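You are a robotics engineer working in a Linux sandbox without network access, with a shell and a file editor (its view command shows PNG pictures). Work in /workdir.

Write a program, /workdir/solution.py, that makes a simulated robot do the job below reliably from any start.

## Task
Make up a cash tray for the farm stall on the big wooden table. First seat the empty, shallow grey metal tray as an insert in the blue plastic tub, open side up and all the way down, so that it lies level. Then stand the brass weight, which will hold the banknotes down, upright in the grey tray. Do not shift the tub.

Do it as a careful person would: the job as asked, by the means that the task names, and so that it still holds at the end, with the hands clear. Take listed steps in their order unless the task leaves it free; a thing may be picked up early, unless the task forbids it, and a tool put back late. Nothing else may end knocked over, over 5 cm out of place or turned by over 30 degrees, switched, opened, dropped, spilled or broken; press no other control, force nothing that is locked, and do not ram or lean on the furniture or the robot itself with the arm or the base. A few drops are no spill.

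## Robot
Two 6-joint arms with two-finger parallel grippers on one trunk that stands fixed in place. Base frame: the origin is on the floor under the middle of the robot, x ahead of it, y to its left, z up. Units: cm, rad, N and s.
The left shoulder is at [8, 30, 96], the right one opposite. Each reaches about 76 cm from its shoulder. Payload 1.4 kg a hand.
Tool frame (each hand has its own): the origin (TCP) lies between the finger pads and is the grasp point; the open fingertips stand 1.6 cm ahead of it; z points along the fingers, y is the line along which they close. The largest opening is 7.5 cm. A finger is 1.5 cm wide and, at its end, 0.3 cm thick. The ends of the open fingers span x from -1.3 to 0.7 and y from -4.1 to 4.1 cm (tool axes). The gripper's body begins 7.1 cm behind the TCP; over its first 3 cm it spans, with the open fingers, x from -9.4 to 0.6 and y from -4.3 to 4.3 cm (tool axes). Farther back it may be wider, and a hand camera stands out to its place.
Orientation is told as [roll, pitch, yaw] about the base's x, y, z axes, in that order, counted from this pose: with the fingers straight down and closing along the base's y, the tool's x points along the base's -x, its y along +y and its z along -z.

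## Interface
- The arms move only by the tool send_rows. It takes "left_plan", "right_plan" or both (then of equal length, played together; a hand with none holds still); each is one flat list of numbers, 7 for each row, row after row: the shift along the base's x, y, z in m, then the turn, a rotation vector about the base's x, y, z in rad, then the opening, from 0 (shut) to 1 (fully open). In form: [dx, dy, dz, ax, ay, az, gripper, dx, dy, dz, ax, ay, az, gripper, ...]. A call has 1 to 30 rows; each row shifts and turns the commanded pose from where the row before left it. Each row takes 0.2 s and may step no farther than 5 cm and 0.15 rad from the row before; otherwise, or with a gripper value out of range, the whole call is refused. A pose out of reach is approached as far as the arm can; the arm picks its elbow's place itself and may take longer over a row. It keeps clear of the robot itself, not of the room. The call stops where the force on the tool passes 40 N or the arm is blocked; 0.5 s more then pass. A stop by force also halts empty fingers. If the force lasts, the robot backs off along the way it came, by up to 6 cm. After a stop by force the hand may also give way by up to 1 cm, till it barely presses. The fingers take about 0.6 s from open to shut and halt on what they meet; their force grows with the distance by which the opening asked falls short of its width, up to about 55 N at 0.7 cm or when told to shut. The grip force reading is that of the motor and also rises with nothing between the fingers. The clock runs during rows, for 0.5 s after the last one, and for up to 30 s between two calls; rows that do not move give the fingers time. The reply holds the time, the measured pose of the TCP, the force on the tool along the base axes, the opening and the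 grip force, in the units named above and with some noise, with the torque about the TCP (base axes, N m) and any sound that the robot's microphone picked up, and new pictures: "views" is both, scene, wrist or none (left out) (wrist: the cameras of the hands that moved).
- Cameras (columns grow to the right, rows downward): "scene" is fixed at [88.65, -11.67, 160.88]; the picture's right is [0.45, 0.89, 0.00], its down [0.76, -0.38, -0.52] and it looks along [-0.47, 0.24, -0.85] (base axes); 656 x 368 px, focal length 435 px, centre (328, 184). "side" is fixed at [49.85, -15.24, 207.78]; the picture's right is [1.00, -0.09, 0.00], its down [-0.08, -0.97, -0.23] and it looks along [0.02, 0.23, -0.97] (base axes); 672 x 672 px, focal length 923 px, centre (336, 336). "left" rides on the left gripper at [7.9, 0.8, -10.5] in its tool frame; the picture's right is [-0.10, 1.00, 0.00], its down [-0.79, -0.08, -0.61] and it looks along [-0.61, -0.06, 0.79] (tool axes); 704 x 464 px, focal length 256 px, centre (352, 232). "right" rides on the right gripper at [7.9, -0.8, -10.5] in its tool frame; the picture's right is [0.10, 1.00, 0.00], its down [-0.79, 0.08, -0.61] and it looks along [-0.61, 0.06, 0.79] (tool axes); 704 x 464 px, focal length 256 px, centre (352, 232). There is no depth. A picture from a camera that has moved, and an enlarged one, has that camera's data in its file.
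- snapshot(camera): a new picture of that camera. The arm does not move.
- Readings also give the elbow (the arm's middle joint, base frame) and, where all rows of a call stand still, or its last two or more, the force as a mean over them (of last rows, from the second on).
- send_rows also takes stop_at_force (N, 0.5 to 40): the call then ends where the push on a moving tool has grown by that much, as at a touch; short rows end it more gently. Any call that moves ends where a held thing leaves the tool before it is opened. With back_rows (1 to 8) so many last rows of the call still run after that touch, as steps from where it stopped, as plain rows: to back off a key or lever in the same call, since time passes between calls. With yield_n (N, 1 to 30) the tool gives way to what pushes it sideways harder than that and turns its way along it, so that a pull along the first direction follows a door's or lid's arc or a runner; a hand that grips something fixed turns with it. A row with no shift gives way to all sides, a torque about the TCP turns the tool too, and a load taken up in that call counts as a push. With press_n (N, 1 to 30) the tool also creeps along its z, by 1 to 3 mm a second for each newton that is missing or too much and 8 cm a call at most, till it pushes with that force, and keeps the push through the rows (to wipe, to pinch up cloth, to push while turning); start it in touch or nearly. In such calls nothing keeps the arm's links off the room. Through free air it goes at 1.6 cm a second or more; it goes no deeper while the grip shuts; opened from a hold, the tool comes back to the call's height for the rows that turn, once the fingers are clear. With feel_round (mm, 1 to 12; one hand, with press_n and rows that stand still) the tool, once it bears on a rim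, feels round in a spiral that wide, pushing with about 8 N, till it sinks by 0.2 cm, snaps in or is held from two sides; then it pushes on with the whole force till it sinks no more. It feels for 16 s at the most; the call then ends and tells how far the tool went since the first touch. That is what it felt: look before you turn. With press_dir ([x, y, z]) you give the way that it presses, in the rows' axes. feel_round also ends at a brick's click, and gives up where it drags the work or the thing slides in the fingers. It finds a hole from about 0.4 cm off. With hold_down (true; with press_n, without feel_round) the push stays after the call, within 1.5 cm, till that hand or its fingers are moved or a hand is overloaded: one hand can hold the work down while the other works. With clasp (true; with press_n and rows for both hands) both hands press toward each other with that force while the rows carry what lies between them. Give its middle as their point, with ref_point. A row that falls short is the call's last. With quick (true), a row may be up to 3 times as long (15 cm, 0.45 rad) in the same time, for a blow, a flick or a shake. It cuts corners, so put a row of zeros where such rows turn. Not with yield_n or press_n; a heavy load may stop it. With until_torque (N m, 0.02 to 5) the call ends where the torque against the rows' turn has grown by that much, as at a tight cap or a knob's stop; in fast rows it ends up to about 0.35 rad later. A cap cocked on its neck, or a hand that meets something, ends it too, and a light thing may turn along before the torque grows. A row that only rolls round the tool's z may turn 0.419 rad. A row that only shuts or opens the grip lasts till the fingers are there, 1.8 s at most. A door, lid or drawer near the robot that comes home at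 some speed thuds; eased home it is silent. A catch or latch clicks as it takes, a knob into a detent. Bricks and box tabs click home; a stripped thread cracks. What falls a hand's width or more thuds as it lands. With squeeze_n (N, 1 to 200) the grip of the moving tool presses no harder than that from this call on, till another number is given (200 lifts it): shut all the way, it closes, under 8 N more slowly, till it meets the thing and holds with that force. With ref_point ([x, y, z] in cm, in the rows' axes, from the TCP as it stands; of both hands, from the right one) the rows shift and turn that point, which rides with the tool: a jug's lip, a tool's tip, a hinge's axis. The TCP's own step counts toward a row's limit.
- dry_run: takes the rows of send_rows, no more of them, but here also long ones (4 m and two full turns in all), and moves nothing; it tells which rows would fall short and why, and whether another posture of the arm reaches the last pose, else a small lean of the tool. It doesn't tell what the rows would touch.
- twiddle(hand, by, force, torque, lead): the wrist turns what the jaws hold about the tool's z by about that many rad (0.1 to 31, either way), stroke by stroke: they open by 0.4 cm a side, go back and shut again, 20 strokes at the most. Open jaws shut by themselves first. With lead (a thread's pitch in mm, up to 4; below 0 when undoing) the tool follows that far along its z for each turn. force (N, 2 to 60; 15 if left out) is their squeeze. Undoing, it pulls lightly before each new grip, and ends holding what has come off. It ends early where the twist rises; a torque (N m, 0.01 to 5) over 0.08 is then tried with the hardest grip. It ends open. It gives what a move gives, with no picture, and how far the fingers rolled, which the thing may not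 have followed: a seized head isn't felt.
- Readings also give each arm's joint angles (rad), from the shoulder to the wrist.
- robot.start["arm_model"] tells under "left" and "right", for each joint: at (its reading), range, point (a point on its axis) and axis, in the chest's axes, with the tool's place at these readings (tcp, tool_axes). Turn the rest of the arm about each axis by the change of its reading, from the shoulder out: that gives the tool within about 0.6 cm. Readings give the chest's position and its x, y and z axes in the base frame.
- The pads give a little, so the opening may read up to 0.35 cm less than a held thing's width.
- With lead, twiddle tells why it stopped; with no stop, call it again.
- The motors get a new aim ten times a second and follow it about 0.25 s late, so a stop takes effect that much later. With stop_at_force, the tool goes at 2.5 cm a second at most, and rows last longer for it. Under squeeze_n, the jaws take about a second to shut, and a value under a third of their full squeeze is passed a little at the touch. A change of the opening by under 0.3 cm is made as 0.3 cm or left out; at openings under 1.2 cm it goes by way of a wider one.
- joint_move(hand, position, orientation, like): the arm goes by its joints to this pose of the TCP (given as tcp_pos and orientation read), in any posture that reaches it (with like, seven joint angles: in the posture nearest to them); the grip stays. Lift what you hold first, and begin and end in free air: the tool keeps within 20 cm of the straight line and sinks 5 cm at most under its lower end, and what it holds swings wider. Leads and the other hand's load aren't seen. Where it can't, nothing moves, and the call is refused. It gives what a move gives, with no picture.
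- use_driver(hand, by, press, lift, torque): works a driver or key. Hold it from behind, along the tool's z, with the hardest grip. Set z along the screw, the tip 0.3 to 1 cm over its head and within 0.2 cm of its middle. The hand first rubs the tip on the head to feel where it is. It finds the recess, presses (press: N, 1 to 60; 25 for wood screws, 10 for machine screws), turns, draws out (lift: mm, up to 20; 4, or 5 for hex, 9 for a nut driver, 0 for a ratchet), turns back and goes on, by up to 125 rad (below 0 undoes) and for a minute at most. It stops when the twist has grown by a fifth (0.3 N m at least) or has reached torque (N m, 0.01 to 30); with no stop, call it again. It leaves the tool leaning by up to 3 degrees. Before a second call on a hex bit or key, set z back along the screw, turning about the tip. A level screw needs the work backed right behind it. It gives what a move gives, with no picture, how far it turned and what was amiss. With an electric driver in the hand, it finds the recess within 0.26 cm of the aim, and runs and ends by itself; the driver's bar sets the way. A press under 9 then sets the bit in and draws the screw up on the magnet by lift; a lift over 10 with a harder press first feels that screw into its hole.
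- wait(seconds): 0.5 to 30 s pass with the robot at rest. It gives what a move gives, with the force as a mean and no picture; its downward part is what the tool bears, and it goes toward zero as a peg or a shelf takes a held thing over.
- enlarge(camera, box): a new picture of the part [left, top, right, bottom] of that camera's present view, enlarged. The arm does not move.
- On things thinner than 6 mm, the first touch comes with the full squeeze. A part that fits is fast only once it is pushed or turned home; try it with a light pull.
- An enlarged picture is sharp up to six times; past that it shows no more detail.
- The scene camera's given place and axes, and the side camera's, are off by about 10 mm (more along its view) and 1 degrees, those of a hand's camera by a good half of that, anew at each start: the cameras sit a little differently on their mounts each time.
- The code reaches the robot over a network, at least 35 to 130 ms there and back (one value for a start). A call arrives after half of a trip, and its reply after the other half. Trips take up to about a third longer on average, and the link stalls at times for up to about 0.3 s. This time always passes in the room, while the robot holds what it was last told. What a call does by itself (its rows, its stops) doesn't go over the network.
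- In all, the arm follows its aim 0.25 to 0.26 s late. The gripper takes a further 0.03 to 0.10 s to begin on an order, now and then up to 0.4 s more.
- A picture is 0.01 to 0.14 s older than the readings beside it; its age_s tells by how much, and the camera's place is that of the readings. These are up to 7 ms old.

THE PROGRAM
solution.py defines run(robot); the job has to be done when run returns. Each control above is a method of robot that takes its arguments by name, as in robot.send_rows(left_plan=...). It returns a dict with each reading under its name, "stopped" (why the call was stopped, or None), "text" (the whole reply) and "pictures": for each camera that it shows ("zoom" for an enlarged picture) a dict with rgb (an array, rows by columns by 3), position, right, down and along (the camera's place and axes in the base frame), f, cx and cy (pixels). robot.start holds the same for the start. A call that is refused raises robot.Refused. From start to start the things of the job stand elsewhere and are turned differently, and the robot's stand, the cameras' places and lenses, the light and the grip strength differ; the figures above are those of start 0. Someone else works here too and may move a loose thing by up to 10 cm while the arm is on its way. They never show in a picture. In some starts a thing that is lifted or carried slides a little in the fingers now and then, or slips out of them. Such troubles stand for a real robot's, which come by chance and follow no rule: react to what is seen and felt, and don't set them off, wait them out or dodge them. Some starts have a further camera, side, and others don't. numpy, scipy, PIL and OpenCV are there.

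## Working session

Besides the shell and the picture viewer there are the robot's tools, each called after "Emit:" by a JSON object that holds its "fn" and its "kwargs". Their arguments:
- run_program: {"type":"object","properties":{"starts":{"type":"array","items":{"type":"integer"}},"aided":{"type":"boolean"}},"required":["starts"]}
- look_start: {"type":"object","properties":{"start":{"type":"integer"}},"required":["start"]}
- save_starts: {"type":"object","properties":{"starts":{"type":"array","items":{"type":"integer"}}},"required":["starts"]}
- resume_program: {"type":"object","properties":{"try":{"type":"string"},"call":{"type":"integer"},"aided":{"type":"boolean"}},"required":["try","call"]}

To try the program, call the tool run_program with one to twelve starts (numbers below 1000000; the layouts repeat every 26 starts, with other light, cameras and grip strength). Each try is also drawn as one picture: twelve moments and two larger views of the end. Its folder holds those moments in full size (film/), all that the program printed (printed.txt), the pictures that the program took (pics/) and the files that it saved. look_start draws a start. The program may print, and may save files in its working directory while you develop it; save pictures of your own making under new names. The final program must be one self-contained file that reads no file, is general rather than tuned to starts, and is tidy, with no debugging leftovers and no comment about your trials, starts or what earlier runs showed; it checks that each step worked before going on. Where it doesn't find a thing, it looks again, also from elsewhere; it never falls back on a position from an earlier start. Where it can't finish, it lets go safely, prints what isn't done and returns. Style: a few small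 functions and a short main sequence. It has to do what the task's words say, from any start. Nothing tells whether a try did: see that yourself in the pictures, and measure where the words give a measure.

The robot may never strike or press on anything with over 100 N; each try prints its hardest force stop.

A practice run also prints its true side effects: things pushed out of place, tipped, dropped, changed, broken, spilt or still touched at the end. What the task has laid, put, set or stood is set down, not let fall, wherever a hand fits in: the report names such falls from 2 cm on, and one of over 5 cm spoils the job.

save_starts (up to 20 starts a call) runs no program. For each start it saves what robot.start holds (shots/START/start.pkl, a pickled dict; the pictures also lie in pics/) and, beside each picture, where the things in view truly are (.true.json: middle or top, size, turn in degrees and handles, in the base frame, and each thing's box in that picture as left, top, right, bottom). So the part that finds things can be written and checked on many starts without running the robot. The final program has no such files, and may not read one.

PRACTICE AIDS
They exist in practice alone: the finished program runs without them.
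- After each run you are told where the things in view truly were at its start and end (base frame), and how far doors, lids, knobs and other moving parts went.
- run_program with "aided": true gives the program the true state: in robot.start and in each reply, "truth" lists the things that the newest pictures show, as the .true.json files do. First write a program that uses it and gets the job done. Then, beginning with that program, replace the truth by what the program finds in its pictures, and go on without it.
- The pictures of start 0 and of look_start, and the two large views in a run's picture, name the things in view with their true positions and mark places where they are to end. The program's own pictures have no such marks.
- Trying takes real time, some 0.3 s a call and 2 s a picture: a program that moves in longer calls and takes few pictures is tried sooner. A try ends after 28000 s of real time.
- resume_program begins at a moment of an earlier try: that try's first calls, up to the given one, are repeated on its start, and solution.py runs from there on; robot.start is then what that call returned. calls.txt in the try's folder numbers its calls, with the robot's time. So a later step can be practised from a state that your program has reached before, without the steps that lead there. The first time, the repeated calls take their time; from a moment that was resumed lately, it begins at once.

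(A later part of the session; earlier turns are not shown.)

```bash
cd /workdir; sed -n 760,1105p dev/core.py
```

```text
        views = self.fixed_views(expected[:3, 3] + UP) + [self.hand_view(arm)]
        if arm.held:
            thing.pose = arm.pose @ thing.grasp
        before = {t: t.pose for t in self.things.values() if np.linalg.norm(gap(t.pose, thing.pose)[:2]) < 28}
        hand = views[-1].carrier
        thing.parent = hand if arm.held else None
        support = refine(views, list(before), 20)
        for other, pose in before.items():
            sure, points = sureness(support, other, views)
            if other is arm.held:
                shift = gap(np.linalg.inv(hand.pose) @ other.pose, other.grasp)[:3]
            else:
                shift = gap(other.pose, pose)[:2]
            if points > 25 and sure < (0.42 if other is thing else 0.32) or np.linalg.norm(shift) > 1.5:
                other.pose = pose
                if other is arm.held:
                    raise Trouble(f"the {name} is not seen in the fingers")
                if other is thing or other.name in FLOOR and np.linalg.norm(gap(pose, thing.pose)[:2]) < 8:
                    raise Moved(f"the {other.name} is not where it was")
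        arm.learn(hand.pose)
        if arm.held:
            thing.grasp, thing.sigma = np.linalg.inv(arm.pose) @ thing.pose, HELD[name]

    def free_spots(self, name):
        """Poses on bare table, clear of its edge and of the other things, where a thing can be put down."""
        covered = [self.covered(thing, 1.5) for thing in self.things.values() if thing.name != name]
        taken = np.any([self.bare == 0] + covered, axis=0)
        front = min(apply(thing.pose, thing.parts[0])[:, 0].min() for thing in self.things.values()) + 3
        spots, handy = [], (abs(GRID[..., 1]) < 40) & (GRID[..., 0] > front) & (GRID[..., 0] < 66)
        yaws, margin = ([0.0], 3.0) if name == "weight" else (np.arange(0, 180, 20) * DEG, 1.0)
        for yaw in yaws:
            free = handy & (cv2.filter2D(taken.astype(np.float32), -1, footprint(name, yaw, margin)) < 0.5)
            spots += [frame(point, turn(yaw * UP)) for point in GRID[::4, ::6][free[::4, ::6]]]
        return spots

    def in_place(self, name):
        """Whether a thing stands level on the floor of the one that it goes in."""
        holder = self.things[GOES_IN[name]]
        pose = np.linalg.inv(holder.pose) @ self.things[name].pose
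        inside = depth_inside(holder.name, apply(pose, ring(*SHAPES[name][0][1]))).min() > -0.3
        return inside and abs(pose[2, 3] - FLOOR[holder.name]) < 0.45 and pose[2, 2] > np.cos(4 * DEG)


# ---------------------------------------------------------------- planning

# Grasps are tool poses in a thing's frame. Each may be used in several ways, as the thing's symmetry allows.
Grasps = namedtuple("Grasps", "tools ways costs")
Plan = namedtuple("Plan", "arm take rest")


def ways_to_use(name, tool):
    """The weight may face anywhere. The tray may face either way, and be left tipped up about the pinched wall."""
    if name != "tray":
        return [(frame(axes=turn(yaw * UP)), 0) for yaw in np.arange(0, 360, 12 if name == "weight" else 360) * DEG]
    pivot = tool[:3, 3]
    hinge = np.cross(UP, tool[:3, 1]) * np.sign(pivot @ tool[:3, 1])
    return [(frame(axes=turn(end * UP)) @ frame(pivot, turn(hinge * tip * DEG)) @ frame(-pivot), (tip / 7) ** 2)
            for end in (0, np.pi) for tip in (0, 5, 10, 15)]


def make_grasps(name, choices):
    uses = [ways_to_use(name, tool) for tool, _ in choices]
    return Grasps(np.array([tool for tool, _ in choices]), np.array([[way for way, _ in use] for use in uses]),
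                  np.array([[cost + extra for _, extra in use] for use, (_, cost) in zip(uses, choices)]))


def wall_pinches(facing, half, alongs, tips, flare=0.0):
    """Grasps, with their costs, of a wall that stands `half` from the middle; `tips` is the fingertips' height."""
    for along, side, lean in itertools.product(alongs, (1, -1), np.arange(0, 51, 5) * DEG):
        yaw, height = (facing - side * 90) * DEG, tips + 1.6 * np.cos(lean) + 0.6 * np.sin(lean)
        place = half * turn(facing * DEG * UP)[:, 0] + along * tool_axes(yaw, 0)[:, 0] + height * UP
        yield frame(place, tool_axes(yaw, lean, -side * flare)), 1.2 * lean ** 2 + 0.12 * along ** 2


GRASPS = {
    "tub": make_grasps("tub", [
        pinch for facing, half in ((0, 9.75), (90, 6.75), (180, 9.75), (270, 6.75))
        for pinch in wall_pinches(facing, half, (0, 2.5), 3.2, 12 * DEG)]),
    "tray": make_grasps("tray", [*wall_pinches(0, 7.35, (0, 2.5), 0.5), *wall_pinches(90, 5.35, (0, 2.5, 4.5), 0.5)]),
    "weight": make_grasps("weight", [
        (frame(height * UP, tool_axes(0, lean)), 0.8 * (lean - 20 * DEG) ** 2 + height - 2.4)
        for height, leans in ((2.4, (15, 51)), (3.0, (15, 56)), (5.4, (55, 66)))
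        for lean in np.arange(*leans, 5) * DEG]),
    "lying weight": make_grasps("weight", [
        (frame((2.1 - end * near) * UP, tool_axes(0, lean + end * 90 * DEG)) @ frame(-short * UP),
         lean ** 2 + 2 * short + 2 * near)
        for near, short, leans in ((0, 0, (-32, 51, 8)), (0, 0.7, (-32, 51, 8)), (1, 0.7, (34, 55, 5)))
        for end in (1, -1) for lean in np.arange(*leans) * DEG]),
}


def opening_at(world, name, pose, taking=False):
    """The fingers open less inside the tub and for a lying weight."""
    if over(world.things["tub"], pose) or lying(pose):
        return JAWS[name].narrow if taking else JAWS[name].parting
    return JAWS[name].wide


def effort(world, arm, name, grasps, pose, taking):
    """For each grasp, the least cost of taking or leaving a thing at this pose, and the way to do so."""
    tools, opening = pose @ grasps.ways @ grasps.tools[:, None], opening_at(world, name, pose, taking)
    foot = world.things[name].foot(pose)
    low, high = (arm.margin(arm.as_read(raised(tools, height))) for height in (0, CARRY - foot))
    margin = np.minimum(low, high)
    if taking:  # the thing is level, and may be drawn in a little as it rises
        fit = (low > 0.4) & (high > -1.2) & (grasps.ways[..., 2, 2] > np.cos(DEG))
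    else:
        fit = margin > 0.4
    tips = apply(tools, box((-0.8, 0.6), (-opening / 2, opening / 2), [1.6]))[..., 2].min(-1)
    fit &= tips > foot + (0.2 if taking else -0.3)
    cost = np.where(fit, grasps.costs + 0.3 * np.maximum(3.5 - margin, 0) ** 2 - 0.02 * np.minimum(margin, 10), np.inf)
    skin = hand_skin(opening)
    points = apply(tools[fit], skin)
    room = [distance_to(thing, points).min(1) for thing in world.things.values() if thing.name != name]
    room = np.min(room + [(points[..., 2] - TABLE - 0.3)[:, skin[:, 2] < -3].min(1)], axis=0)
    cost[fit] += np.where(room > 0.15, 0.25 / np.maximum(room, 0.15) ** 2, np.inf)
    for snag, point in itertools.product(arm.snags, (CAMERA[None], np.zeros((1, 3)))):
        cost += 2 * (np.linalg.norm((apply(tools, point) - apply(snag, point))[..., 0, :2], axis=-1) < 3.5)
    return cost.min(1), grasps.ways[np.arange(len(cost)), cost.argmin(1)]


def goals(world, name):
    """Where in its holder a thing may be let go, with a cost for being off the middle or off the floor."""
    holder = world.things[GOES_IN[name]]
    if name == "tray":
        places = [(x, 0, z, 4 * z ** 2) for x in (-0.7, 0.7) for z in (0, 1, 1.7)]
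    else:
        places = [(x, y, 0, 0.05 * x * x + 0.2 * y * y) for x in (-3, -1.5, 0, 1.5, 3) for y in (-1.2, 0, 1.2)]
    return [(holder.pose @ frame([x, y, z + FLOOR[holder.name]]), cost) for x, y, z, cost in places]


def finishing(world, name, grasps, ends):
    """For each arm and grasp, the least cost of leaving a thing at one of these ends."""
    return {arm: np.min([effort(world, arm, name, grasps, end, False)[0] + cost for end, cost in ends], axis=0)
            for arm in world.arms}


def stopovers(world, name, grasps, spots, finish):
    """The spots where a thing may be grasped anew, with the cost of going on from there."""
    for spot in spots:
        cost = min((effort(world, arm, name, grasps, spot, True)[0] + finish[arm]).min() for arm in world.arms)
        if cost < np.inf:
            yield spot, cost + 2.5


def stage(world, name):
    """The grasps, ends and stopover spots for a thing. A lying weight is first to be left so that it tips upright."""
    grasps, ends, spots = GRASPS[name], goals(world, name), world.free_spots(name)
    if not lying(world.things[name].pose):
        return grasps, ends, spots
    spots = spots[::len(spots) // 40 + 1]
    upright = stopovers(world, name, grasps, spots, finishing(world, name, grasps, ends))
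    ends = [(pose, cost) for spot, cost in upright for pose in tipped(spot, 25 * DEG)]
    if not ends:
        raise Trouble("there is no room to stand the weight up")
    return GRASPS["lying weight"], ends, [pose for spot in spots for pose in tipped(spot, 90 * DEG)]


def cheapest(options, name):
    cost, plan = min(options, key=itemgetter(0))
    if cost == np.inf:
        raise Trouble(f"no grasp brings the {name} to its place")
    return plan


def plan_move(world, name):
    """The best next move for a thing, held or not: straight to its end, or else to a stopover."""
    thing, (all_grasps, ends, spots) = world.things[name], stage(world, name)
    if world.busy:
        grasps = make_grasps(name, [(np.linalg.inv(thing.grasp), 0)])
        takes = {world.busy: (np.zeros(1), np.eye(4)[None])}
    else:
        grasps = all_grasps
        takes = {arm: effort(world, arm, name, grasps, thing.pose, True) for arm in world.arms}

    def options(targets):
        for (arm, (taking, takes_by)), (target, cost) in itertools.product(takes.items(), targets):
            leaving, leaves_by = effort(world, arm, name, grasps, target, False)
            i = (taking + leaving).argmin()
            rest = np.linalg.inv(world.things[GOES_IN[name]].pose) @ target @ leaves_by[i]
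            yield taking[i] + leaving[i] + cost, Plan(arm, takes_by[i] @ grasps.tools[i], rest)

    found, finish = list(options(ends)), finishing(world, name, all_grasps, ends)
    if min(cost for cost, _ in found) > min(costs.min() for costs in finish.values()) + 4:
        found += options(stopovers(world, name, all_grasps, spots, finish))
    return cheapest(found, name)


def plan_slide(world, home):
    """The best grasp for sliding the tub to this pose."""
    grasps, options = GRASPS["tub"], []
    for arm in world.arms:
        costs = sum(effort(world, arm, "tub", grasps, pose, True)[0] for pose in (world.things["tub"].pose, home))
        options.append((costs.min(), Plan(arm, grasps.tools[costs.argmin()], home)))
    return cheapest(options, "tub")


# ---------------------------------------------------------------- the job

def seize(world, name, plan):
    """Come down on a thing in stages and grip it."""
    arm, thing = plan.arm, world.things[name]
    for other in world.arms:
        if other is not arm:
            other.park()
    arm.opening = opening_at(world, name, thing.pose, taking=True)
    arm.travel(raised(thing.pose @ plan.take, HOVER[name][0]))
    for height in HOVER[name][1:] + (0, 0):
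        world.look(arm, name)
        arm.move(raised(thing.pose @ plan.take, height))
    if np.linalg.norm(gap(arm.pose, thing.pose @ plan.take)[:3]) > 0.9:
        raise Trouble(f"the fingers did not get down to the {name}")
    arm.grip(0)
    if not JAWS[name].least < arm.width < JAWS[name].most:
        raise Trouble(f"the fingers missed the {name}")


def pick(world, name, plan):
    """Grip a thing, lift it level, and check that it is still held as it was taken."""
    seize(world, name, plan)
    arm, thing, start = plan.arm, world.things[name], plan.arm.pose
    arm.held, arm.origin = thing, thing.pose
    thing.sigma, thing.grasp = TAKEN[name], np.linalg.inv(start) @ thing.pose
    arm.move(raised(start, 1.0), rounds=6)
    arm.move(raised(start, 3.5))
    world.look(arm, name)
    arm.carry(thing.lifted(arm.origin))
    world.look(arm, name)
    if np.linalg.norm(gap(np.linalg.inv(thing.grasp), plan.take)[:3]) > 1.25:
        raise Slipped(f"the {name} has slid in the fingers")


def in_line(thing, pose, slack):
    """Whether every part of a thing is close to where it would be at this pose."""
    miss = apply(thing.pose, thing.parts[0]) - apply(pose, thing.parts[0])
    return np.linalg.norm(miss[:, :2], axis=1).max() < 0.35 + slack and abs(miss[:, 2]).max() < 0.5 + slack


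def put(world, name, plan):
    """Bring the held thing in line over its place, lower it in stages and let go."""
    arm, thing, holder = plan.arm, world.things[name], world.things[GOES_IN[name]]
    foot = thing.foot(holder.pose @ plan.rest)
    for height in np.maximum(np.array([CARRY, TABLE + 6.1, TABLE + 3.5, TABLE + 1.7]) - foot, 0.3):
        for _ in range(4):
            arm.carry(raised(holder.pose @ plan.rest, height), pace=2.0 if height > 6 else 1.0)
            world.look(arm, name)
            if in_line(thing, raised(holder.pose @ plan.rest, height), slack=0.1 * height):
                break
        else:
            raise Trouble(f"the {name} does not come in line with its place")
    rest = holder.pose @ plan.rest
    floor = world.floor(name, rest)
    arm.set_down(rest, opening_at(world, name, rest), supported=foot < floor + 0.5)
    thing.pose, thing.sigma = rest if lying(rest) else standing(rest, floor), LOOSE
    world.look(arm, name)
    world.level(name)


def put_back(world):
    arm = world.busy
    if arm:
        if np.linalg.norm(gap(arm.pose @ arm.held.grasp, arm.origin)[:2]) > 2.5:
            arm.carry_back()
        arm.set_down(arm.origin, opening_at(world, arm.held.name, arm.origin))


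def recover(world, name, mishap):
    """Get back to a known state. A held thing is put back, unless only its holder has moved."""
    print(f"{mishap}; looking again")
    if not isinstance(mishap, (Moved, Slipped)):
        for arm in world.arms:
            arm.snags.append(arm.pose)
    if world.busy and isinstance(mishap, Moved):
        world.busy.carry_back()
    else:
        put_back(world)
    before = world.things["tub"].pose
    world.take_stock()
    if isinstance(mishap, Moved) and np.linalg.norm(gap(world.things["tub"].pose, before)[:2]) > 1.5:
        world.tub_home = world.things["tub"].pose  # it stays where someone else has put it
    if not world.busy:
        world.examine(name)


def bring(world, name):
    """Get a thing into its holder, in as many moves and attempts as it takes."""
    mishap, owed = None, 0  # a thing that falls into its place is owed some attempts to set it down properly
    for _ in range(16):
        try:
            if mishap:
                recover(world, name, mishap)
            if not world.busy:
                if world.in_place(name) and owed <= 0:
                    return
                pick(world, name, plan_move(world, name))
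            put(world, name, plan_move(world, name))
            mishap, owed = None, 0
        except Trouble as trouble:
            mishap, owed = trouble, 3 if isinstance(trouble, Slipped) else owed - 1
    raise Trouble(f"the {name} could not be set in the {GOES_IN[name]} ({mishap})")


def restore_tub(world):
    """If the tub has been knocked aside, pinch its wall and slide it back."""
    homes = [world.tub_home @ frame(axes=turn(end * UP)) for end in (0, np.pi)]
    for _ in range(3):
        tub = world.things["tub"]
        home = max(homes, key=lambda pose: pose[:3, 0] @ tub.pose[:3, 0])
        if in_line(tub, home, slack=0.8):
            return
        try:
            plan = plan_slide(world, home)
            seize(world, "tub", plan)
            plan.arm.move(home @ np.linalg.inv(tub.pose) @ plan.arm.pose, pace=0.5, rounds=4)
        except Trouble as trouble:
            print(f"{trouble}; looking again")
        world.take_stock()
    print("the tub was knocked aside and may not be quite back in its place")


def clear_hands(world):
    for _ in range(3):
        try:
            put_back(world)
            for arm in world.arms:
                arm.park()
            return
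        except (Trouble, world.robot.Refused) as trouble:
            print(f"while clearing the hands: {trouble}")


def run(robot):
    world, to_do = World(robot), dict(GOES_IN)
    try:
        world.take_stock()
        world.calibrate()
        for arm in world.arms:
            world.acquaint(arm)
        for name in GOES_IN:
            bring(world, name)
            restore_tub(world)
            bring(world, name)  # in case sliding the tub has upset it
            print(f"the {name} is in the {to_do.pop(name)}")
    except (Trouble, robot.Refused) as trouble:
        print(f"{trouble}; not done:", ", ".join(f"the {name} in the {holder}" for name, holder in to_do.items()))
    clear_hands(world)
```

```bash
cd /workdir; cat runs/024_start114/out.txt | cut -c1-220 | head -120
```

```text
   move left z=100.0 calls 1 err [0.06 -0.15 -0.03][-0.4 0.1 -0.4] lead [-0.06 0.15 0.03][0.4 -0.1 0.4] m 9.0
   move right z=100.0 calls 2 err [-0.02 -0.08 -0.08][-0.1 0.1 -0.2] lead [0.19 0.09 -0.21][-0.2 -0.2 0.5] m 9.4
FIND call 5 tub [59.27 9.20 80.00] yaw 21.6 tilt 0.0 | err [1.37 2.40 0.00] yaw -2.4 T tilt None
FIND call 5 tray [58.28 28.10 80.00] yaw 51.0 tilt 0.0 | err [-0.22 -1.90 0.00] yaw -1.0 T tilt 0
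FIND call 5 weight [52.52 -10.19 80.00] yaw -0.0 tilt 0.0 | err [-0.48 -1.79 -0.05] yaw 8.0 T tilt 0
CAL tub:0.86/0.75/0.83/0.71/0.87/0.88=0.84 tray:0.70/0.77/0.71/0.70/0.00/0.00=0.73 weight:0.67/0.70/0.00/0.00/0.67/0.71=0.74
      tub [58.17 7.23 80.00] yaw 22.6 tilt 0.0 | err [0.27 0.43 -0.00] yaw -1.4 T tilt None
      tray [59.24 30.18 80.00] yaw 50.5 tilt 0.0 | err [0.74 0.18 0.00] yaw -1.5 T tilt 0
      weight [53.01 -7.84 80.00] yaw 0.1 tilt 0.0 | err [0.01 0.56 -0.05] yaw 8.1 T tilt 0
   move left z=96.0 calls 2 err [-0.07 0.00 0.02][0.0 0.2 0.2] lead [-0.13 0.16 -0.26][0.2 0.5 -0.2] m 6.9
 SURVEY left 24.0 mount [0.72 0.10 -0.31][-0.1 0.1 0.0] hand [0.37 0.92 -0.03][0.5 6.5 1.2] tub:0.65=0.65 tray:0.60=0.60 weight:0.57=0.57
   move left z=100.0 calls 2 err [-0.13 -0.01 -0.08][0.1 0.1 0.1] lead [-0.19 -0.27 -0.07][-0.3 -0.3 -0.1] m 10.8
   move right z=96.0 calls 2 err [0.12 0.07 -0.07][0.0 -0.1 0.1] lead [0.12 0.16 -0.06][-0.4 0.3 -0.2] m 6.7
 SURVEY right -24.0 mount [-0.24 -0.42 0.74][0.2 0.1 0.0] hand [-0.48 0.75 0.45][-0.6 -2.6 -1.7] tub:0.73=0.73 tray:0.66=0.66 weight:0.65=0.65
   move right z=100.0 calls 2 err [-0.08 0.17 0.00][0.1 0.1 0.1] lead [-0.09 0.29 -0.10][0.3 -0.3 0.1] m 8.6
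PLAN tray call 23 left tcp [-7.3 0.0 2.2] r=48.9 yaw,lean,tilt=[-33 20 -0] m=9.6 -> rest [0.7 0.0 0.4] tip 0 cpu 0.2
   move left z=91.0 calls 1 err [0.06 0.22 0.42][-0.2 -0.4 0.5] lead [-0.39 -0.24 -0.48][-0.2 0.5 -0.5] m 7.0
   move left z=88.2 calls 1 err [0.03 -0.08 0.08][-0.0 -0.2 -0.1] lead [-0.42 -0.16 -0.56][-0.2 0.7 -0.4] m 8.1
 LOOK 0 call 28 t=34.6 cpu 2.0 left tub:0.83/0.00/0.67=0.74 tray:0.69/0.63/0.72=0.71 hand+[-0.29 0.31 -0.50][-4.2 1.7 0.2] w=3.25
      tub [58.21 7.19 80.00] yaw 22.8 tilt 0.0 | err [0.31 0.39 -0.00] yaw -1.2 T tilt None
      tray [59.23 30.21 80.00] yaw 50.2 tilt 0.0 | err [0.73 0.21 0.00] yaw -1.8 T tilt 0
   move left z=84.5 calls 2 err [-0.11 -0.01 -0.06][0.0 -0.1 0.0] lead [-0.14 0.04 -0.47][0.4 0.5 -0.1] m 9.2
 LOOK 1 call 33 t=39.4 cpu 2.1 left tub:0.83/0.00/0.68=0.75 tray:0.69/0.61/0.70=0.69 hand+[-0.01 0.01 -0.05][-0.1 -0.1 -0.6] w=3.25
      tub [58.22 7.19 80.00] yaw 22.9 tilt 0.0 | err [0.32 0.39 -0.00] yaw -1.1 T tilt None
      tray [59.24 30.22 80.00] yaw 50.2 tilt 0.0 | err [0.74 0.22 0.00] yaw -1.8 T tilt 0
   move left z=82.2 calls 3 err [0.09 0.09 0.19][0.0 -0.3 0.1] lead [-0.38 0.02 -1.16][0.2 1.6 0.3] m 9.5
 LOOK 2 call 39 t=44.9 cpu 1.9 left tub:0.83/0.00/0.62=0.73 tray:0.68/0.60/0.65=0.67 hand+[-0.01 -0.11 0.10][0.3 -0.0 -0.3] w=3.22
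      tub [58.22 7.19 80.00] yaw 22.9 tilt 0.0 | err [0.32 0.39 -0.00] yaw -1.1 T tilt None
      tray [59.24 30.23 80.00] yaw 50.2 tilt 0.0 | err [0.74 0.23 -0.00] yaw -1.8 T tilt 0
   move left z=82.2 calls 3 err [0.07 0.04 0.26][0.1 -0.1 0.1] lead [-0.63 -0.03 -1.46][-0.3 2.0 0.3] m 9.6
   grip 0 -> 0.26 drift [0.05 -0.13 0.04][-0.3 -0.1 0.3] at z=82.51
   move left z=83.5 calls 6 err [0.11 -0.03 -0.06][-0.2 -0.1 0.2] lead [0.52 0.06 1.31][-0.0 -2.3 -0.1] m 9.3
   move left z=86.0 calls 3 err [-0.07 0.09 0.08][-0.0 0.1 0.2] lead [0.77 0.18 1.72][0.2 -2.9 -0.3] m 8.4
 LOOK 3 call 55 t=59.5 cpu 1.7 left tub:0.83/0.11/0.71=0.77 tray:0.68/0.61/0.64=0.66 hand+[-0.06 -0.14 -0.29][-0.1 0.0 -0.2] w=0.26
      tub [58.21 7.20 80.00] yaw 22.7 tilt 0.0 | err [0.31 0.40 -0.00] yaw -1.3 T tilt None
      tray [59.15 30.01 83.20] yaw 50.5 tilt 0.6 | err [0.85 0.22 -0.00] yaw -1.5 T tilt 1
      grasp [0.10 -0.01 0.33][0.1 -0.3 0.2]
   move left z=90.5 calls 3 err [0.09 -0.05 0.20][-0.0 -0.2 -0.0] lead [0.33 0.37 1.22][0.3 -2.1 0.2] m 6.6
 LOOK 4 call 61 t=64.9 cpu 1.7 left tub:0.82/0.00/0.73=0.79 tray:0.66/0.62/0.68=0.67 hand+[0.06 -0.01 -0.10][-0.2 -0.2 0.2] w=0.26
      tub [58.19 7.21 80.00] yaw 22.8 tilt 0.0 | err [0.29 0.41 -0.00] yaw -1.2 T tilt None
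      tray [59.38 30.18 88.10] yaw 50.4 tilt 0.3 | err [0.78 0.18 0.00] yaw -0.6 T tilt 0
      grasp [0.09 -0.01 0.32][0.1 -0.3 0.2]
PLAN tray call 61 left tcp [-7.3 -0.0 2.5] r=49.0 yaw,lean,tilt=[-33 20 0] m=6.5 -> rest [0.7 0.0 0.4] tip 0 cpu 0.1 r=52.6 yaw,lean,tilt=[-38 20 0] m=5.1
   move left z=90.5 calls 3 err [0.06 -0.03 -0.09][0.2 0.1 0.1] lead [0.40 -0.09 0.36][-0.2 -1.3 -0.7] m 2.6
 LOOK 5 call 67 t=71.9 cpu 3.2 left tub:0.85/0.72/0.68=0.77 tray:0.56/0.73/0.70=0.67 weight:0.69/0.00/0.56=0.69 hand+[0.07 1.59 -0.25][-0.9 0.2 -0.1] w=0.23
      tub [58.16 7.21 80.00] yaw 22.5 tilt 0.0 | err [0.26 0.41 -0.00] yaw -1.5 T tilt None
      tray [58.93 9.05 87.13] yaw 22.8 tilt 5.9 | err [0.22 0.36 -0.18] yaw -1.2 T tilt 5
      grasp [0.05 -0.33 0.66][5.2 -1.2 0.1]
   move left z=90.9 calls 3 err [0.80 -0.63 -2.20][-0.7 -0.8 0.0] lead [-3.54 2.51 1.29][5.5 6.5 0.4] m 0.4
 LOOK 6 call 73 t=78.5 cpu 3.4 left tub:0.85/0.73/0.75=0.80 tray:0.65/0.64/0.62=0.65 weight:0.70/0.00/0.25=0.70 hand+[-1.83 1.52 -1.97][1.4 2.3 -0.3] w=0.23
      tub [57.62 8.09 80.00] yaw 22.1 tilt 0.0 | err [0.32 0.39 -0.00] yaw -0.9 T tilt None
      tray [57.75 8.32 83.65] yaw 21.9 tilt 1.4 | err [0.28 0.42 0.05] yaw -1.1 T tilt 3
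      grasp [0.04 -0.33 0.70][5.7 -1.3 0.4]
   move left z=90.9 calls 3 err [0.03 -0.03 0.55][-4.1 -2.4 -0.3] lead [-2.53 2.26 2.83][3.8 3.5 0.3] m 0.2
 LOOK 7 call 79 t=86.1 cpu 2.9 left tub:0.86/0.67/0.72=0.80 tray:0.55/0.71/0.71=0.66 weight:0.69/0.00/0.63=0.70 hand+[0.81 -1.03 1.05][-0.2 -1.5 -0.3] w=0.23
      tub [58.05 7.67 80.00] yaw 22.0 tilt 0.0 | err [0.25 0.37 -0.00] yaw -1.0 T tilt None
      tray [59.35 6.99 89.73] yaw 21.5 tilt 7.3 | err [0.27 0.40 -0.18] yaw -1.5 T tilt 7
      grasp [0.03 -0.41 0.79][7.2 -1.4 0.4]
   move left z=91.0 calls 3 err [-1.29 0.79 -0.41][0.4 -0.0 -0.3] lead [-2.95 2.33 2.57][4.8 4.1 0.7] m 0.4
 LOOK 8 call 85 t=92.4 cpu 3.2 left tub:0.85/0.73/0.65=0.76 tray:0.63/0.70/0.77=0.72 weight:0.69/0.00/0.68=0.73 hand+[0.05 0.38 0.14][-0.0 0.0 -0.1] w=0.23
      tub [58.07 7.69 80.00] yaw 21.7 tilt 0.0 | err [0.27 0.39 -0.00] yaw -1.3 T tilt None
      tray [57.49 9.04 87.57] yaw 21.5 tilt 1.9 | err [0.28 0.38 -0.13] yaw -1.5 T tilt 2
      grasp [0.02 -0.51 0.90][9.5 -1.8 0.5]
PRINT the tray does not come in line with its place; looking again
   move left z=91.4 calls 3 err [-0.80 0.49 -0.22][0.5 1.1 0.1] lead [-2.48 1.97 3.43][3.8 2.7 0.5] m 0.4
   move left z=91.1 calls 3 err [0.09 -0.09 0.86][-0.3 -1.2 0.4] lead [-2.71 2.43 2.16][2.1 6.2 0.2] m 1.3
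   move left z=83.3 calls 3 err [-0.14 0.12 -0.01][0.1 0.3 -0.1] lead [-2.12 2.20 2.25][1.6 4.8 0.7] m 4.4
   grip 3.2 -> 3.2 drift [1.03 -0.24 -0.45][-0.5 -2.2 0.1] at z=82.17
   move left z=84.1 calls 2 err [2.05 -1.06 -0.22][-0.6 -4.6 -0.5] lead [-3.05 2.06 1.72][2.2 6.9 0.9] m 4.1
   move left z=90.1 calls 1 err [1.88 -1.12 -0.48][0.1 -4.7 -0.1] lead [-2.88 2.12 1.98][2.0 7.0 1.1] m 1.9
   move left z=91.0 calls 1 err [1.87 -0.98 0.01][0.2 -4.4 0.1] lead [-2.87 1.98 1.49][1.8 6.7 1.1] m 1.5
   move left z=100.0 calls 2 err [1.80 -1.28 -0.87][3.3 -0.4 0.9] lead [-2.80 2.28 2.37][-5.6 2.7 -0.2] m 7.2
FIND call 104 tub [58.05 7.64 80.00] yaw 21.9 tilt 0.0 | err [0.25 0.34 0.00] yaw -1.1 T tilt None
FIND call 104 tray [62.11 27.46 80.00] yaw 50.2 tilt 0.0 | err [0.71 0.06 0.00] yaw -0.8 T tilt 0
FIND call 104 weight [52.62 -7.97 80.00] yaw 0.2 tilt 0.0 | err [-0.38 0.43 -0.05] yaw 8.2 T tilt 0
EXAMINE call 106 tray [62.08 27.51 80.00] yaw 50.3 tilt 0.0 | err [0.68 0.11 0.00] yaw -0.7 T tilt 0 axis [0.00 0.00 1.00] cpu 1.5
PLAN tray call 106 left tcp [-7.3 2.5 2.2] r=49.9 yaw,lean,tilt=[-32 30 0] m=11.3 -> rest [0.7 -0.0 0.4] tip 0 cpu 0.1
   move left z=91.0 calls 1 err [0.12 0.42 0.52][-0.7 -1.2 0.6] lead [-0.12 -0.42 -0.52][0.7 1.2 -0.6] m 8.3
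   move left z=88.2 calls 2 err [0.02 -0.20 -0.03][-0.1 0.0 -0.4] lead [-0.11 0.05 -1.14][0.9 1.1 0.1] m 9.3
 LOOK 9 call 112 t=129.5 cpu 1.9 left tub:0.82/0.16/0.73=0.77 tray:0.69/0.64/0.69=0.70 hand+[0.62 -1.72 0.21][0.3 0.3 1.2] w=3.2
      tub [58.12 7.65 80.00] yaw 22.2 tilt 0.0 | err [0.32 0.35 -0.00] yaw -0.8 T tilt None
      tray [62.06 27.54 80.00] yaw 50.0 tilt 0.0 | err [0.66 0.14 0.00] yaw -1.0 T tilt 0
   move left z=84.5 calls 3 err [-0.23 0.13 -0.50][-0.1 0.6 -0.3] lead [0.20 -0.20 0.18][0.3 -0.4 0.2] m 11.5
 LOOK 10 call 118 t=135.2 cpu 2.1 left tub:0.81/0.39/0.69=0.73 tray:0.70/0.62/0.71=0.71 hand+[-0.00 -0.23 -0.09][-0.3 0.1 -0.1] w=3.2
      tub [58.11 7.65 80.00] yaw 22.3 tilt 0.0 | err [0.31 0.35 -0.00] yaw -0.7 T tilt None
      tray [62.07 27.55 80.00] yaw 50.2 tilt 0.0 | err [0.67 0.15 -0.00] yaw -0.8 T tilt 0
   move left z=82.2 calls 3 err [0.13 -0.01 0.15][-0.2 -0.5 0.1] lead [-0.69 0.01 -1.35][1.2 2.2 0.5] m 12.2
 LOOK 11 call 124 t=140.6 cpu 2.0 left tub:0.81/0.43/0.64=0.69 tray:0.69/0.63/0.73=0.71 hand+[0.03 -0.03 0.05][0.1 0.0 0.0] w=3.2
      tub [58.10 7.65 80.00] yaw 22.4 tilt 0.0 | err [0.30 0.35 -0.00] yaw -0.6 T tilt None
      tray [62.07 27.54 80.00] yaw 50.2 tilt 0.0 | err [0.67 0.14 -0.00] yaw -0.8 T tilt 0
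   move left z=82.2 calls 3 err [0.12 -0.04 0.24][0.0 -0.6 0.1] lead [-1.06 0.21 -1.44][1.1 2.9 0.4] m 12.3
   grip 0 -> 0.26 drift [-0.10 0.10 0.00][-0.1 0.3 -0.1] at z=82.42
   move left z=83.4 calls 6 err [0.02 0.03 -0.02][0.1 0.1 0.1] lead [0.82 -0.16 1.25][0.1 -2.9 0.2] m 11.9
   move left z=85.9 calls 2 err [0.02 0.06 -0.01][-0.0 -0.1 0.2] lead [0.91 -0.31 1.56][0.1 -2.5 -0.0] m 10.9
 LOOK 12 call 139 t=154.1 cpu 1.8 left tub:0.83/0.38/0.72=0.77 tray:0.68/0.56/0.71=0.68 hand+[-0.01 -0.00 -0.26][-0.2 -0.0 -0.1] w=0.26
      tub [58.10 7.66 80.00] yaw 22.1 tilt 0.0 | err [0.30 0.36 -0.00] yaw -0.9 T tilt None
      tray [61.96 27.62 82.99] yaw 50.2 tilt 2.5 | err [0.70 0.20 -0.01] yaw -0.8 T tilt 3
      grasp [0.10 0.02 0.33][-3.0 -0.4 0.0]
   move left z=90.5 calls 3 err [-0.12 0.07 0.02][-0.6 0.1 -0.1] lead [0.60 -0.13 1.12][0.4 -2.4 0.0] m 10.4
 LOOK 13 call 145 t=159.7 cpu 2.0 left tub:0.83/0.45/0.77=0.80 tray:0.69/0.49/0.59=0.63 hand+[0.13 -0.12 -0.07][-0.1 0.0 0.1] w=0.26
      tub [58.09 7.66 80.00] yaw 22.0 tilt 0.0 | err [0.29 0.36 -0.00] yaw -1.0 T tilt None
      tray [62.07 27.47 87.87] yaw 50.2 tilt 0.6 | err [0.78 0.18 0.07] yaw -0.8 T tilt 1
      grasp [0.09 0.03 0.33][-3.5 -0.5 -0.0]
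PLAN tray call 145 left tcp [-7.3 2.5 2.5] r=49.9 yaw,lean,tilt=[-32 33 -0] m=10.4 -> rest [0.7 0.0 0.4] tip 0 cpu 0.1 r=50.3 yaw,lean,tilt=[-42 33 0] m=11.7
   move left z=90.5 calls 2 err [0.10 0.08 -0.05][0.1 0.0 -0.1] lead [0.65 -0.73 0.27][-0.0 -1.6 -0.5] m 8.6
 LOOK 14 call 150 t=165.5 cpu 2.9 left tub:0.86/0.64/0.64=0.74 tray:0.64/0.74/0.69=0.70 weight:0.65/0.65/0.36=0.61 hand+[0.24 1.61 0.11][-1.4 0.4 0.4] w=0.26
      tub [58.08 7.68 80.00] yaw 22.0 tilt 0.0 | err [0.28 0.38 -0.00] yaw -1.0 T tilt None
      tray [59.08 9.57 87.99] yaw 22.3 tilt 1.7 | err [0.49 0.39 -0.01] yaw -0.7 T tilt 1
      grasp [0.08 0.04 0.35][-3.1 -0.5 -0.0]
   move left z=90.5 calls 2 err [0.04 -0.11 -0.01][-0.3 0.0 -0.4] lead [0.68 -0.50 0.25][0.5 -1.5 0.5] m 8.1
 LOOK 15 call 155 t=170.5 cpu 3.2 left tub:0.86/0.66/0.72=0.78 tray:0.68/0.77/0.68=0.72 weight:0.64/0.67/0.46=0.66 hand+[-0.13 -0.13 -0.03][0.1 -0.3 -0.1] w=0.26
      tub [58.06 7.66 80.00] yaw 21.9 tilt 0.0 | err [0.26 0.36 -0.00] yaw -1.1 T tilt None
      tray [58.65 7.63 87.99] yaw 21.5 tilt 0.3 | err [0.34 0.44 -0.01] yaw -0.5 T tilt 1
      grasp [0.08 0.04 0.36][-3.1 -0.6 -0.0]
   move left z=88.6 calls 2 err [-0.01 -0.07 -0.09][0.3 0.1 0.2] lead [0.63 -0.26 -0.16][-0.0 -1.3 0.2] m 9.1
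 LOOK 16 call 160 t=176.1 cpu 2.7 left tub:0.86/0.67/0.69=0.78 tray:0.67/0.77/0.69=0.72 weight:0.64/0.68/0.46=0.67 hand+[-0.03 -0.04 0.03][-0.0 -0.0 -0.1] w=0.26
      tub [58.08 7.66 80.00] yaw 22.0 tilt 0.0 | err [0.28 0.36 -0.00] yaw -1.0 T tilt None
      tray [58.67 7.84 86.03] yaw 22.1 tilt 0.3 | err [0.27 0.44 0.03] yaw -0.9 T tilt 1
      grasp [0.07 0.04 0.36][-3.1 -0.6 0.0]
   move left z=86.0 calls 1 err [0.07 0.02 0.12][0.2 -0.0 0.4] lead [0.51 -0.29 -0.27][-0.1 -1.3 -0.1] m 10.0
```

```bash
cd /workdir; cat dev/calls.py; python3 dev/calls.py runs/024_start114 60 92 | cut -c1-260; ls runs/024_start114 | head -50
```

```text
from rep import *
r=Run(sys.argv[1]); a,b=int(sys.argv[2]),int(sys.argv[3])
for i,(k,kw,rep) in enumerate(r.log):
    if a<=i<b:
        if k=='send_rows':
            arm='left' if 'left_plan' in kw else 'right'; P=np.reshape(kw[arm+'_plan'],(-1,7))
            print(i,rep['clock'],arm,len(P),(P[:,:3].sum(0)*100).round(2),np.degrees(P[:,3:6].sum(0)).round(1),'->',rep[arm+'_tcp_pos'],'open',rep[arm+'_opening'],rep[arm+'_finger_force'],rep[arm+'_force'],(rep['stopped'] or '')[:30],rep.get('sound',''))
        else:
            t=[x for x in rep.get('truth',[]) if x['name'] in('nut catch tray','500 gram weight')]
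            print(i,k,kw['camera'],[(x['centre'],x['yaw'],x['tilt']) for x in t])
60 snapshot left [([58.6, 30.0, 89.1], 141.0, 0), ([53.0, -8.4, 83.0], -8.0, 0)]
61 70.1 left 11 [ -2.5  -20.08  -0.1 ] [  0.5   0.2 -27.6] -> [52.38, 4.07, 92.39] open 0.23 58.8 [2.1, -1.4, -0.8]  
62 71.0 left 1 [-0.15 -0.32 -1.05] [ 0.7  1.  -0.8] -> [52.04, 3.73, 91.27] open 0.23 58.6 [-9.9, 4.6, -4.1]  
63 71.9 left 1 [0.2  0.02 0.07] [-0.2 -0.2 -0. ] -> [52.3, 3.72, 91.25] open 0.23 58.4 [-12.4, 6.3, -4.6]  
64 enlarge scene [([58.7, 8.8, 88.3], 114.0, 5), ([53.0, -8.4, 83.0], -8.0, 0)]
65 enlarge side [([58.7, 8.8, 88.3], 114.0, 5), ([53.0, -8.4, 83.0], -8.0, 0)]
66 snapshot left [([58.7, 8.8, 88.3], 114.0, 5), ([53.0, -8.4, 83.0], -8.0, 0)]
67 76.6 left 2 [-0.31 -1.71  0.67] [ 5.8  0.8 -0.3] -> [52.56, 1.68, 92.36] open 0.23 59.1 [-5.9, 4.5, -2.1]  
68 77.4 left 1 [-0.54  0.33 -0.43] [1.4 1.4 0.8] -> [54.37, 0.49, 92.76] open 0.23 59.0 [0.4, 1.0, -2.6]  
69 78.5 left 2 [-2.36  1.52 -0.83] [3.6 5.5 0.1] -> [53.03, 1.25, 89.73] open 0.23 59.1 [-20.8, 13.1, -12.5]  
70 enlarge scene [([57.5, 7.9, 84.6], 113.0, 3), ([53.0, -8.4, 83.0], -8.0, 0)]
71 enlarge side [([57.5, 7.9, 84.6], 113.0, 3), ([53.0, -8.4, 83.0], -8.0, 0)]
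72 snapshot left [([57.5, 7.9, 84.6], 113.0, 3), ([53.0, -8.4, 83.0], -8.0, 0)]
73 84.2 left 3 [-0.84  0.78  4.21] [-0.3 -1.4  0.2] -> [51.22, 2.42, 91.71] open 0.23 59.0 [11.8, -7.1, 1.4]  
74 85.3 left 2 [ 0.39 -0.02  1.8 ] [-1.  -2.9  0. ] -> [51.53, 2.29, 93.64] open 0.23 59.0 [10.3, -6.3, 1.5]  
75 86.1 left 1 [ 1.59 -0.78 -0.13] [-4.2 -1.7 -0.4] -> [53.16, 1.49, 94.06] open 0.23 59.1 [5.0, -3.7, 0.8]  
76 enlarge scene [([59.0, 6.7, 90.9], 113.0, 7), ([53.0, -8.4, 83.0], -8.0, 0)]
77 enlarge side [([59.0, 6.7, 90.9], 113.0, 7), ([53.0, -8.4, 83.0], -8.0, 0)]
78 snapshot left [([59.0, 6.7, 90.9], 113.0, 7), ([53.0, -8.4, 83.0], -8.0, 0)]
79 90.5 left 2 [-0.41  0.57 -1.51] [1.7 2.8 0. ] -> [52.73, 1.99, 93.18] open 0.23 58.9 [0.2, 0.2, -1.3]  
80 91.5 left 2 [-1.46  1.02 -0.65] [4.9 2.4 0.1] -> [51.5, 3.1, 92.56] open 0.23 58.6 [-7.9, 5.6, -4.1]  
81 92.4 left 1 [-0.22 -0.07 -0.03] [ 0.7 -0.2  0.3] -> [51.5, 2.93, 92.12] open 0.23 59.8 [7.0, -3.5, 0.5]  
82 enlarge scene [([57.2, 8.7, 88.7], 113.0, 2), ([53.0, -8.4, 83.0], -8.0, 0)]
83 enlarge side [([57.2, 8.7, 88.7], 113.0, 2), ([53.0, -8.4, 83.0], -8.0, 0)]
84 snapshot left [([57.2, 8.7, 88.7], 113.0, 2), ([53.0, -8.4, 83.0], -8.0, 0)]
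85 96.9 left 1 [-0.22  0.13  0.63] [-0.  0. -0.] -> [51.09, 3.16, 91.91] open 0.23 59.5 [10.6, -5.6, 0.1]  
86 97.7 left 1 [ 0.32 -0.15  0.69] [-1.1 -1.  -0.1] -> [51.5, 3.03, 92.79] open 0.23 58.4 [-5.0, 3.2, -4.6]  
87 98.6 left 1 [-0.51  0.24 -0.19] [ 0.7  0.8 -0.1] -> [50.62, 3.5, 92.38] open 0.23 58.9 [11.0, -7.0, 1.4]  
88 101.6 left 12 [ 4.37 16.79 -0.03] [ 1.9 -0.7 28.5] -> [55.14, 19.79, 92.4] open 0.21 59.6 [12.8, -3.1, 2.2]  
89 102.7 left 1 [ 0.32  1.42 -0.05] [-0.7  0.5  0.9] -> [55.46, 21.34, 92.7] open 0.21 58.9 [-9.9, 1.7, -6.1]  
90 103.5 left 1 [ 0.07 -0.05 -0.35] [-0.1  0.7 -0.7] -> [55.62, 21.2, 93.21] open 0.21 59.3 [-1.9, -0.2, -1.3]  
91 107.2 left 15 [-0.09  0.09 -8.71] [ 0.3  1.2 -0.4] -> [55.31, 21.3, 84.46] open 0.21 59.1 [3.6, -1.5, 2.8]  
calls.txt
film
film.png
log.pkl
look00.jpg
look01.jpg
look02.jpg
look03.jpg
look04.jpg
look05.jpg
look06.jpg
look07.jpg
look08.jpg
look09.jpg
look10.jpg
look11.jpg
look12.jpg
look13.jpg
look14.jpg
look15.jpg
look16.jpg
look17.jpg
look18.jpg
look19.jpg
look20.jpg
look21.jpg
look22.jpg
look23.jpg
look24.jpg
look25.jpg
look26.jpg
look27.jpg
look28.jpg
look29.jpg
out.txt
pics
printed.txt
solution.py
survey_left_15.jpg
survey_right_21.jpg
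```

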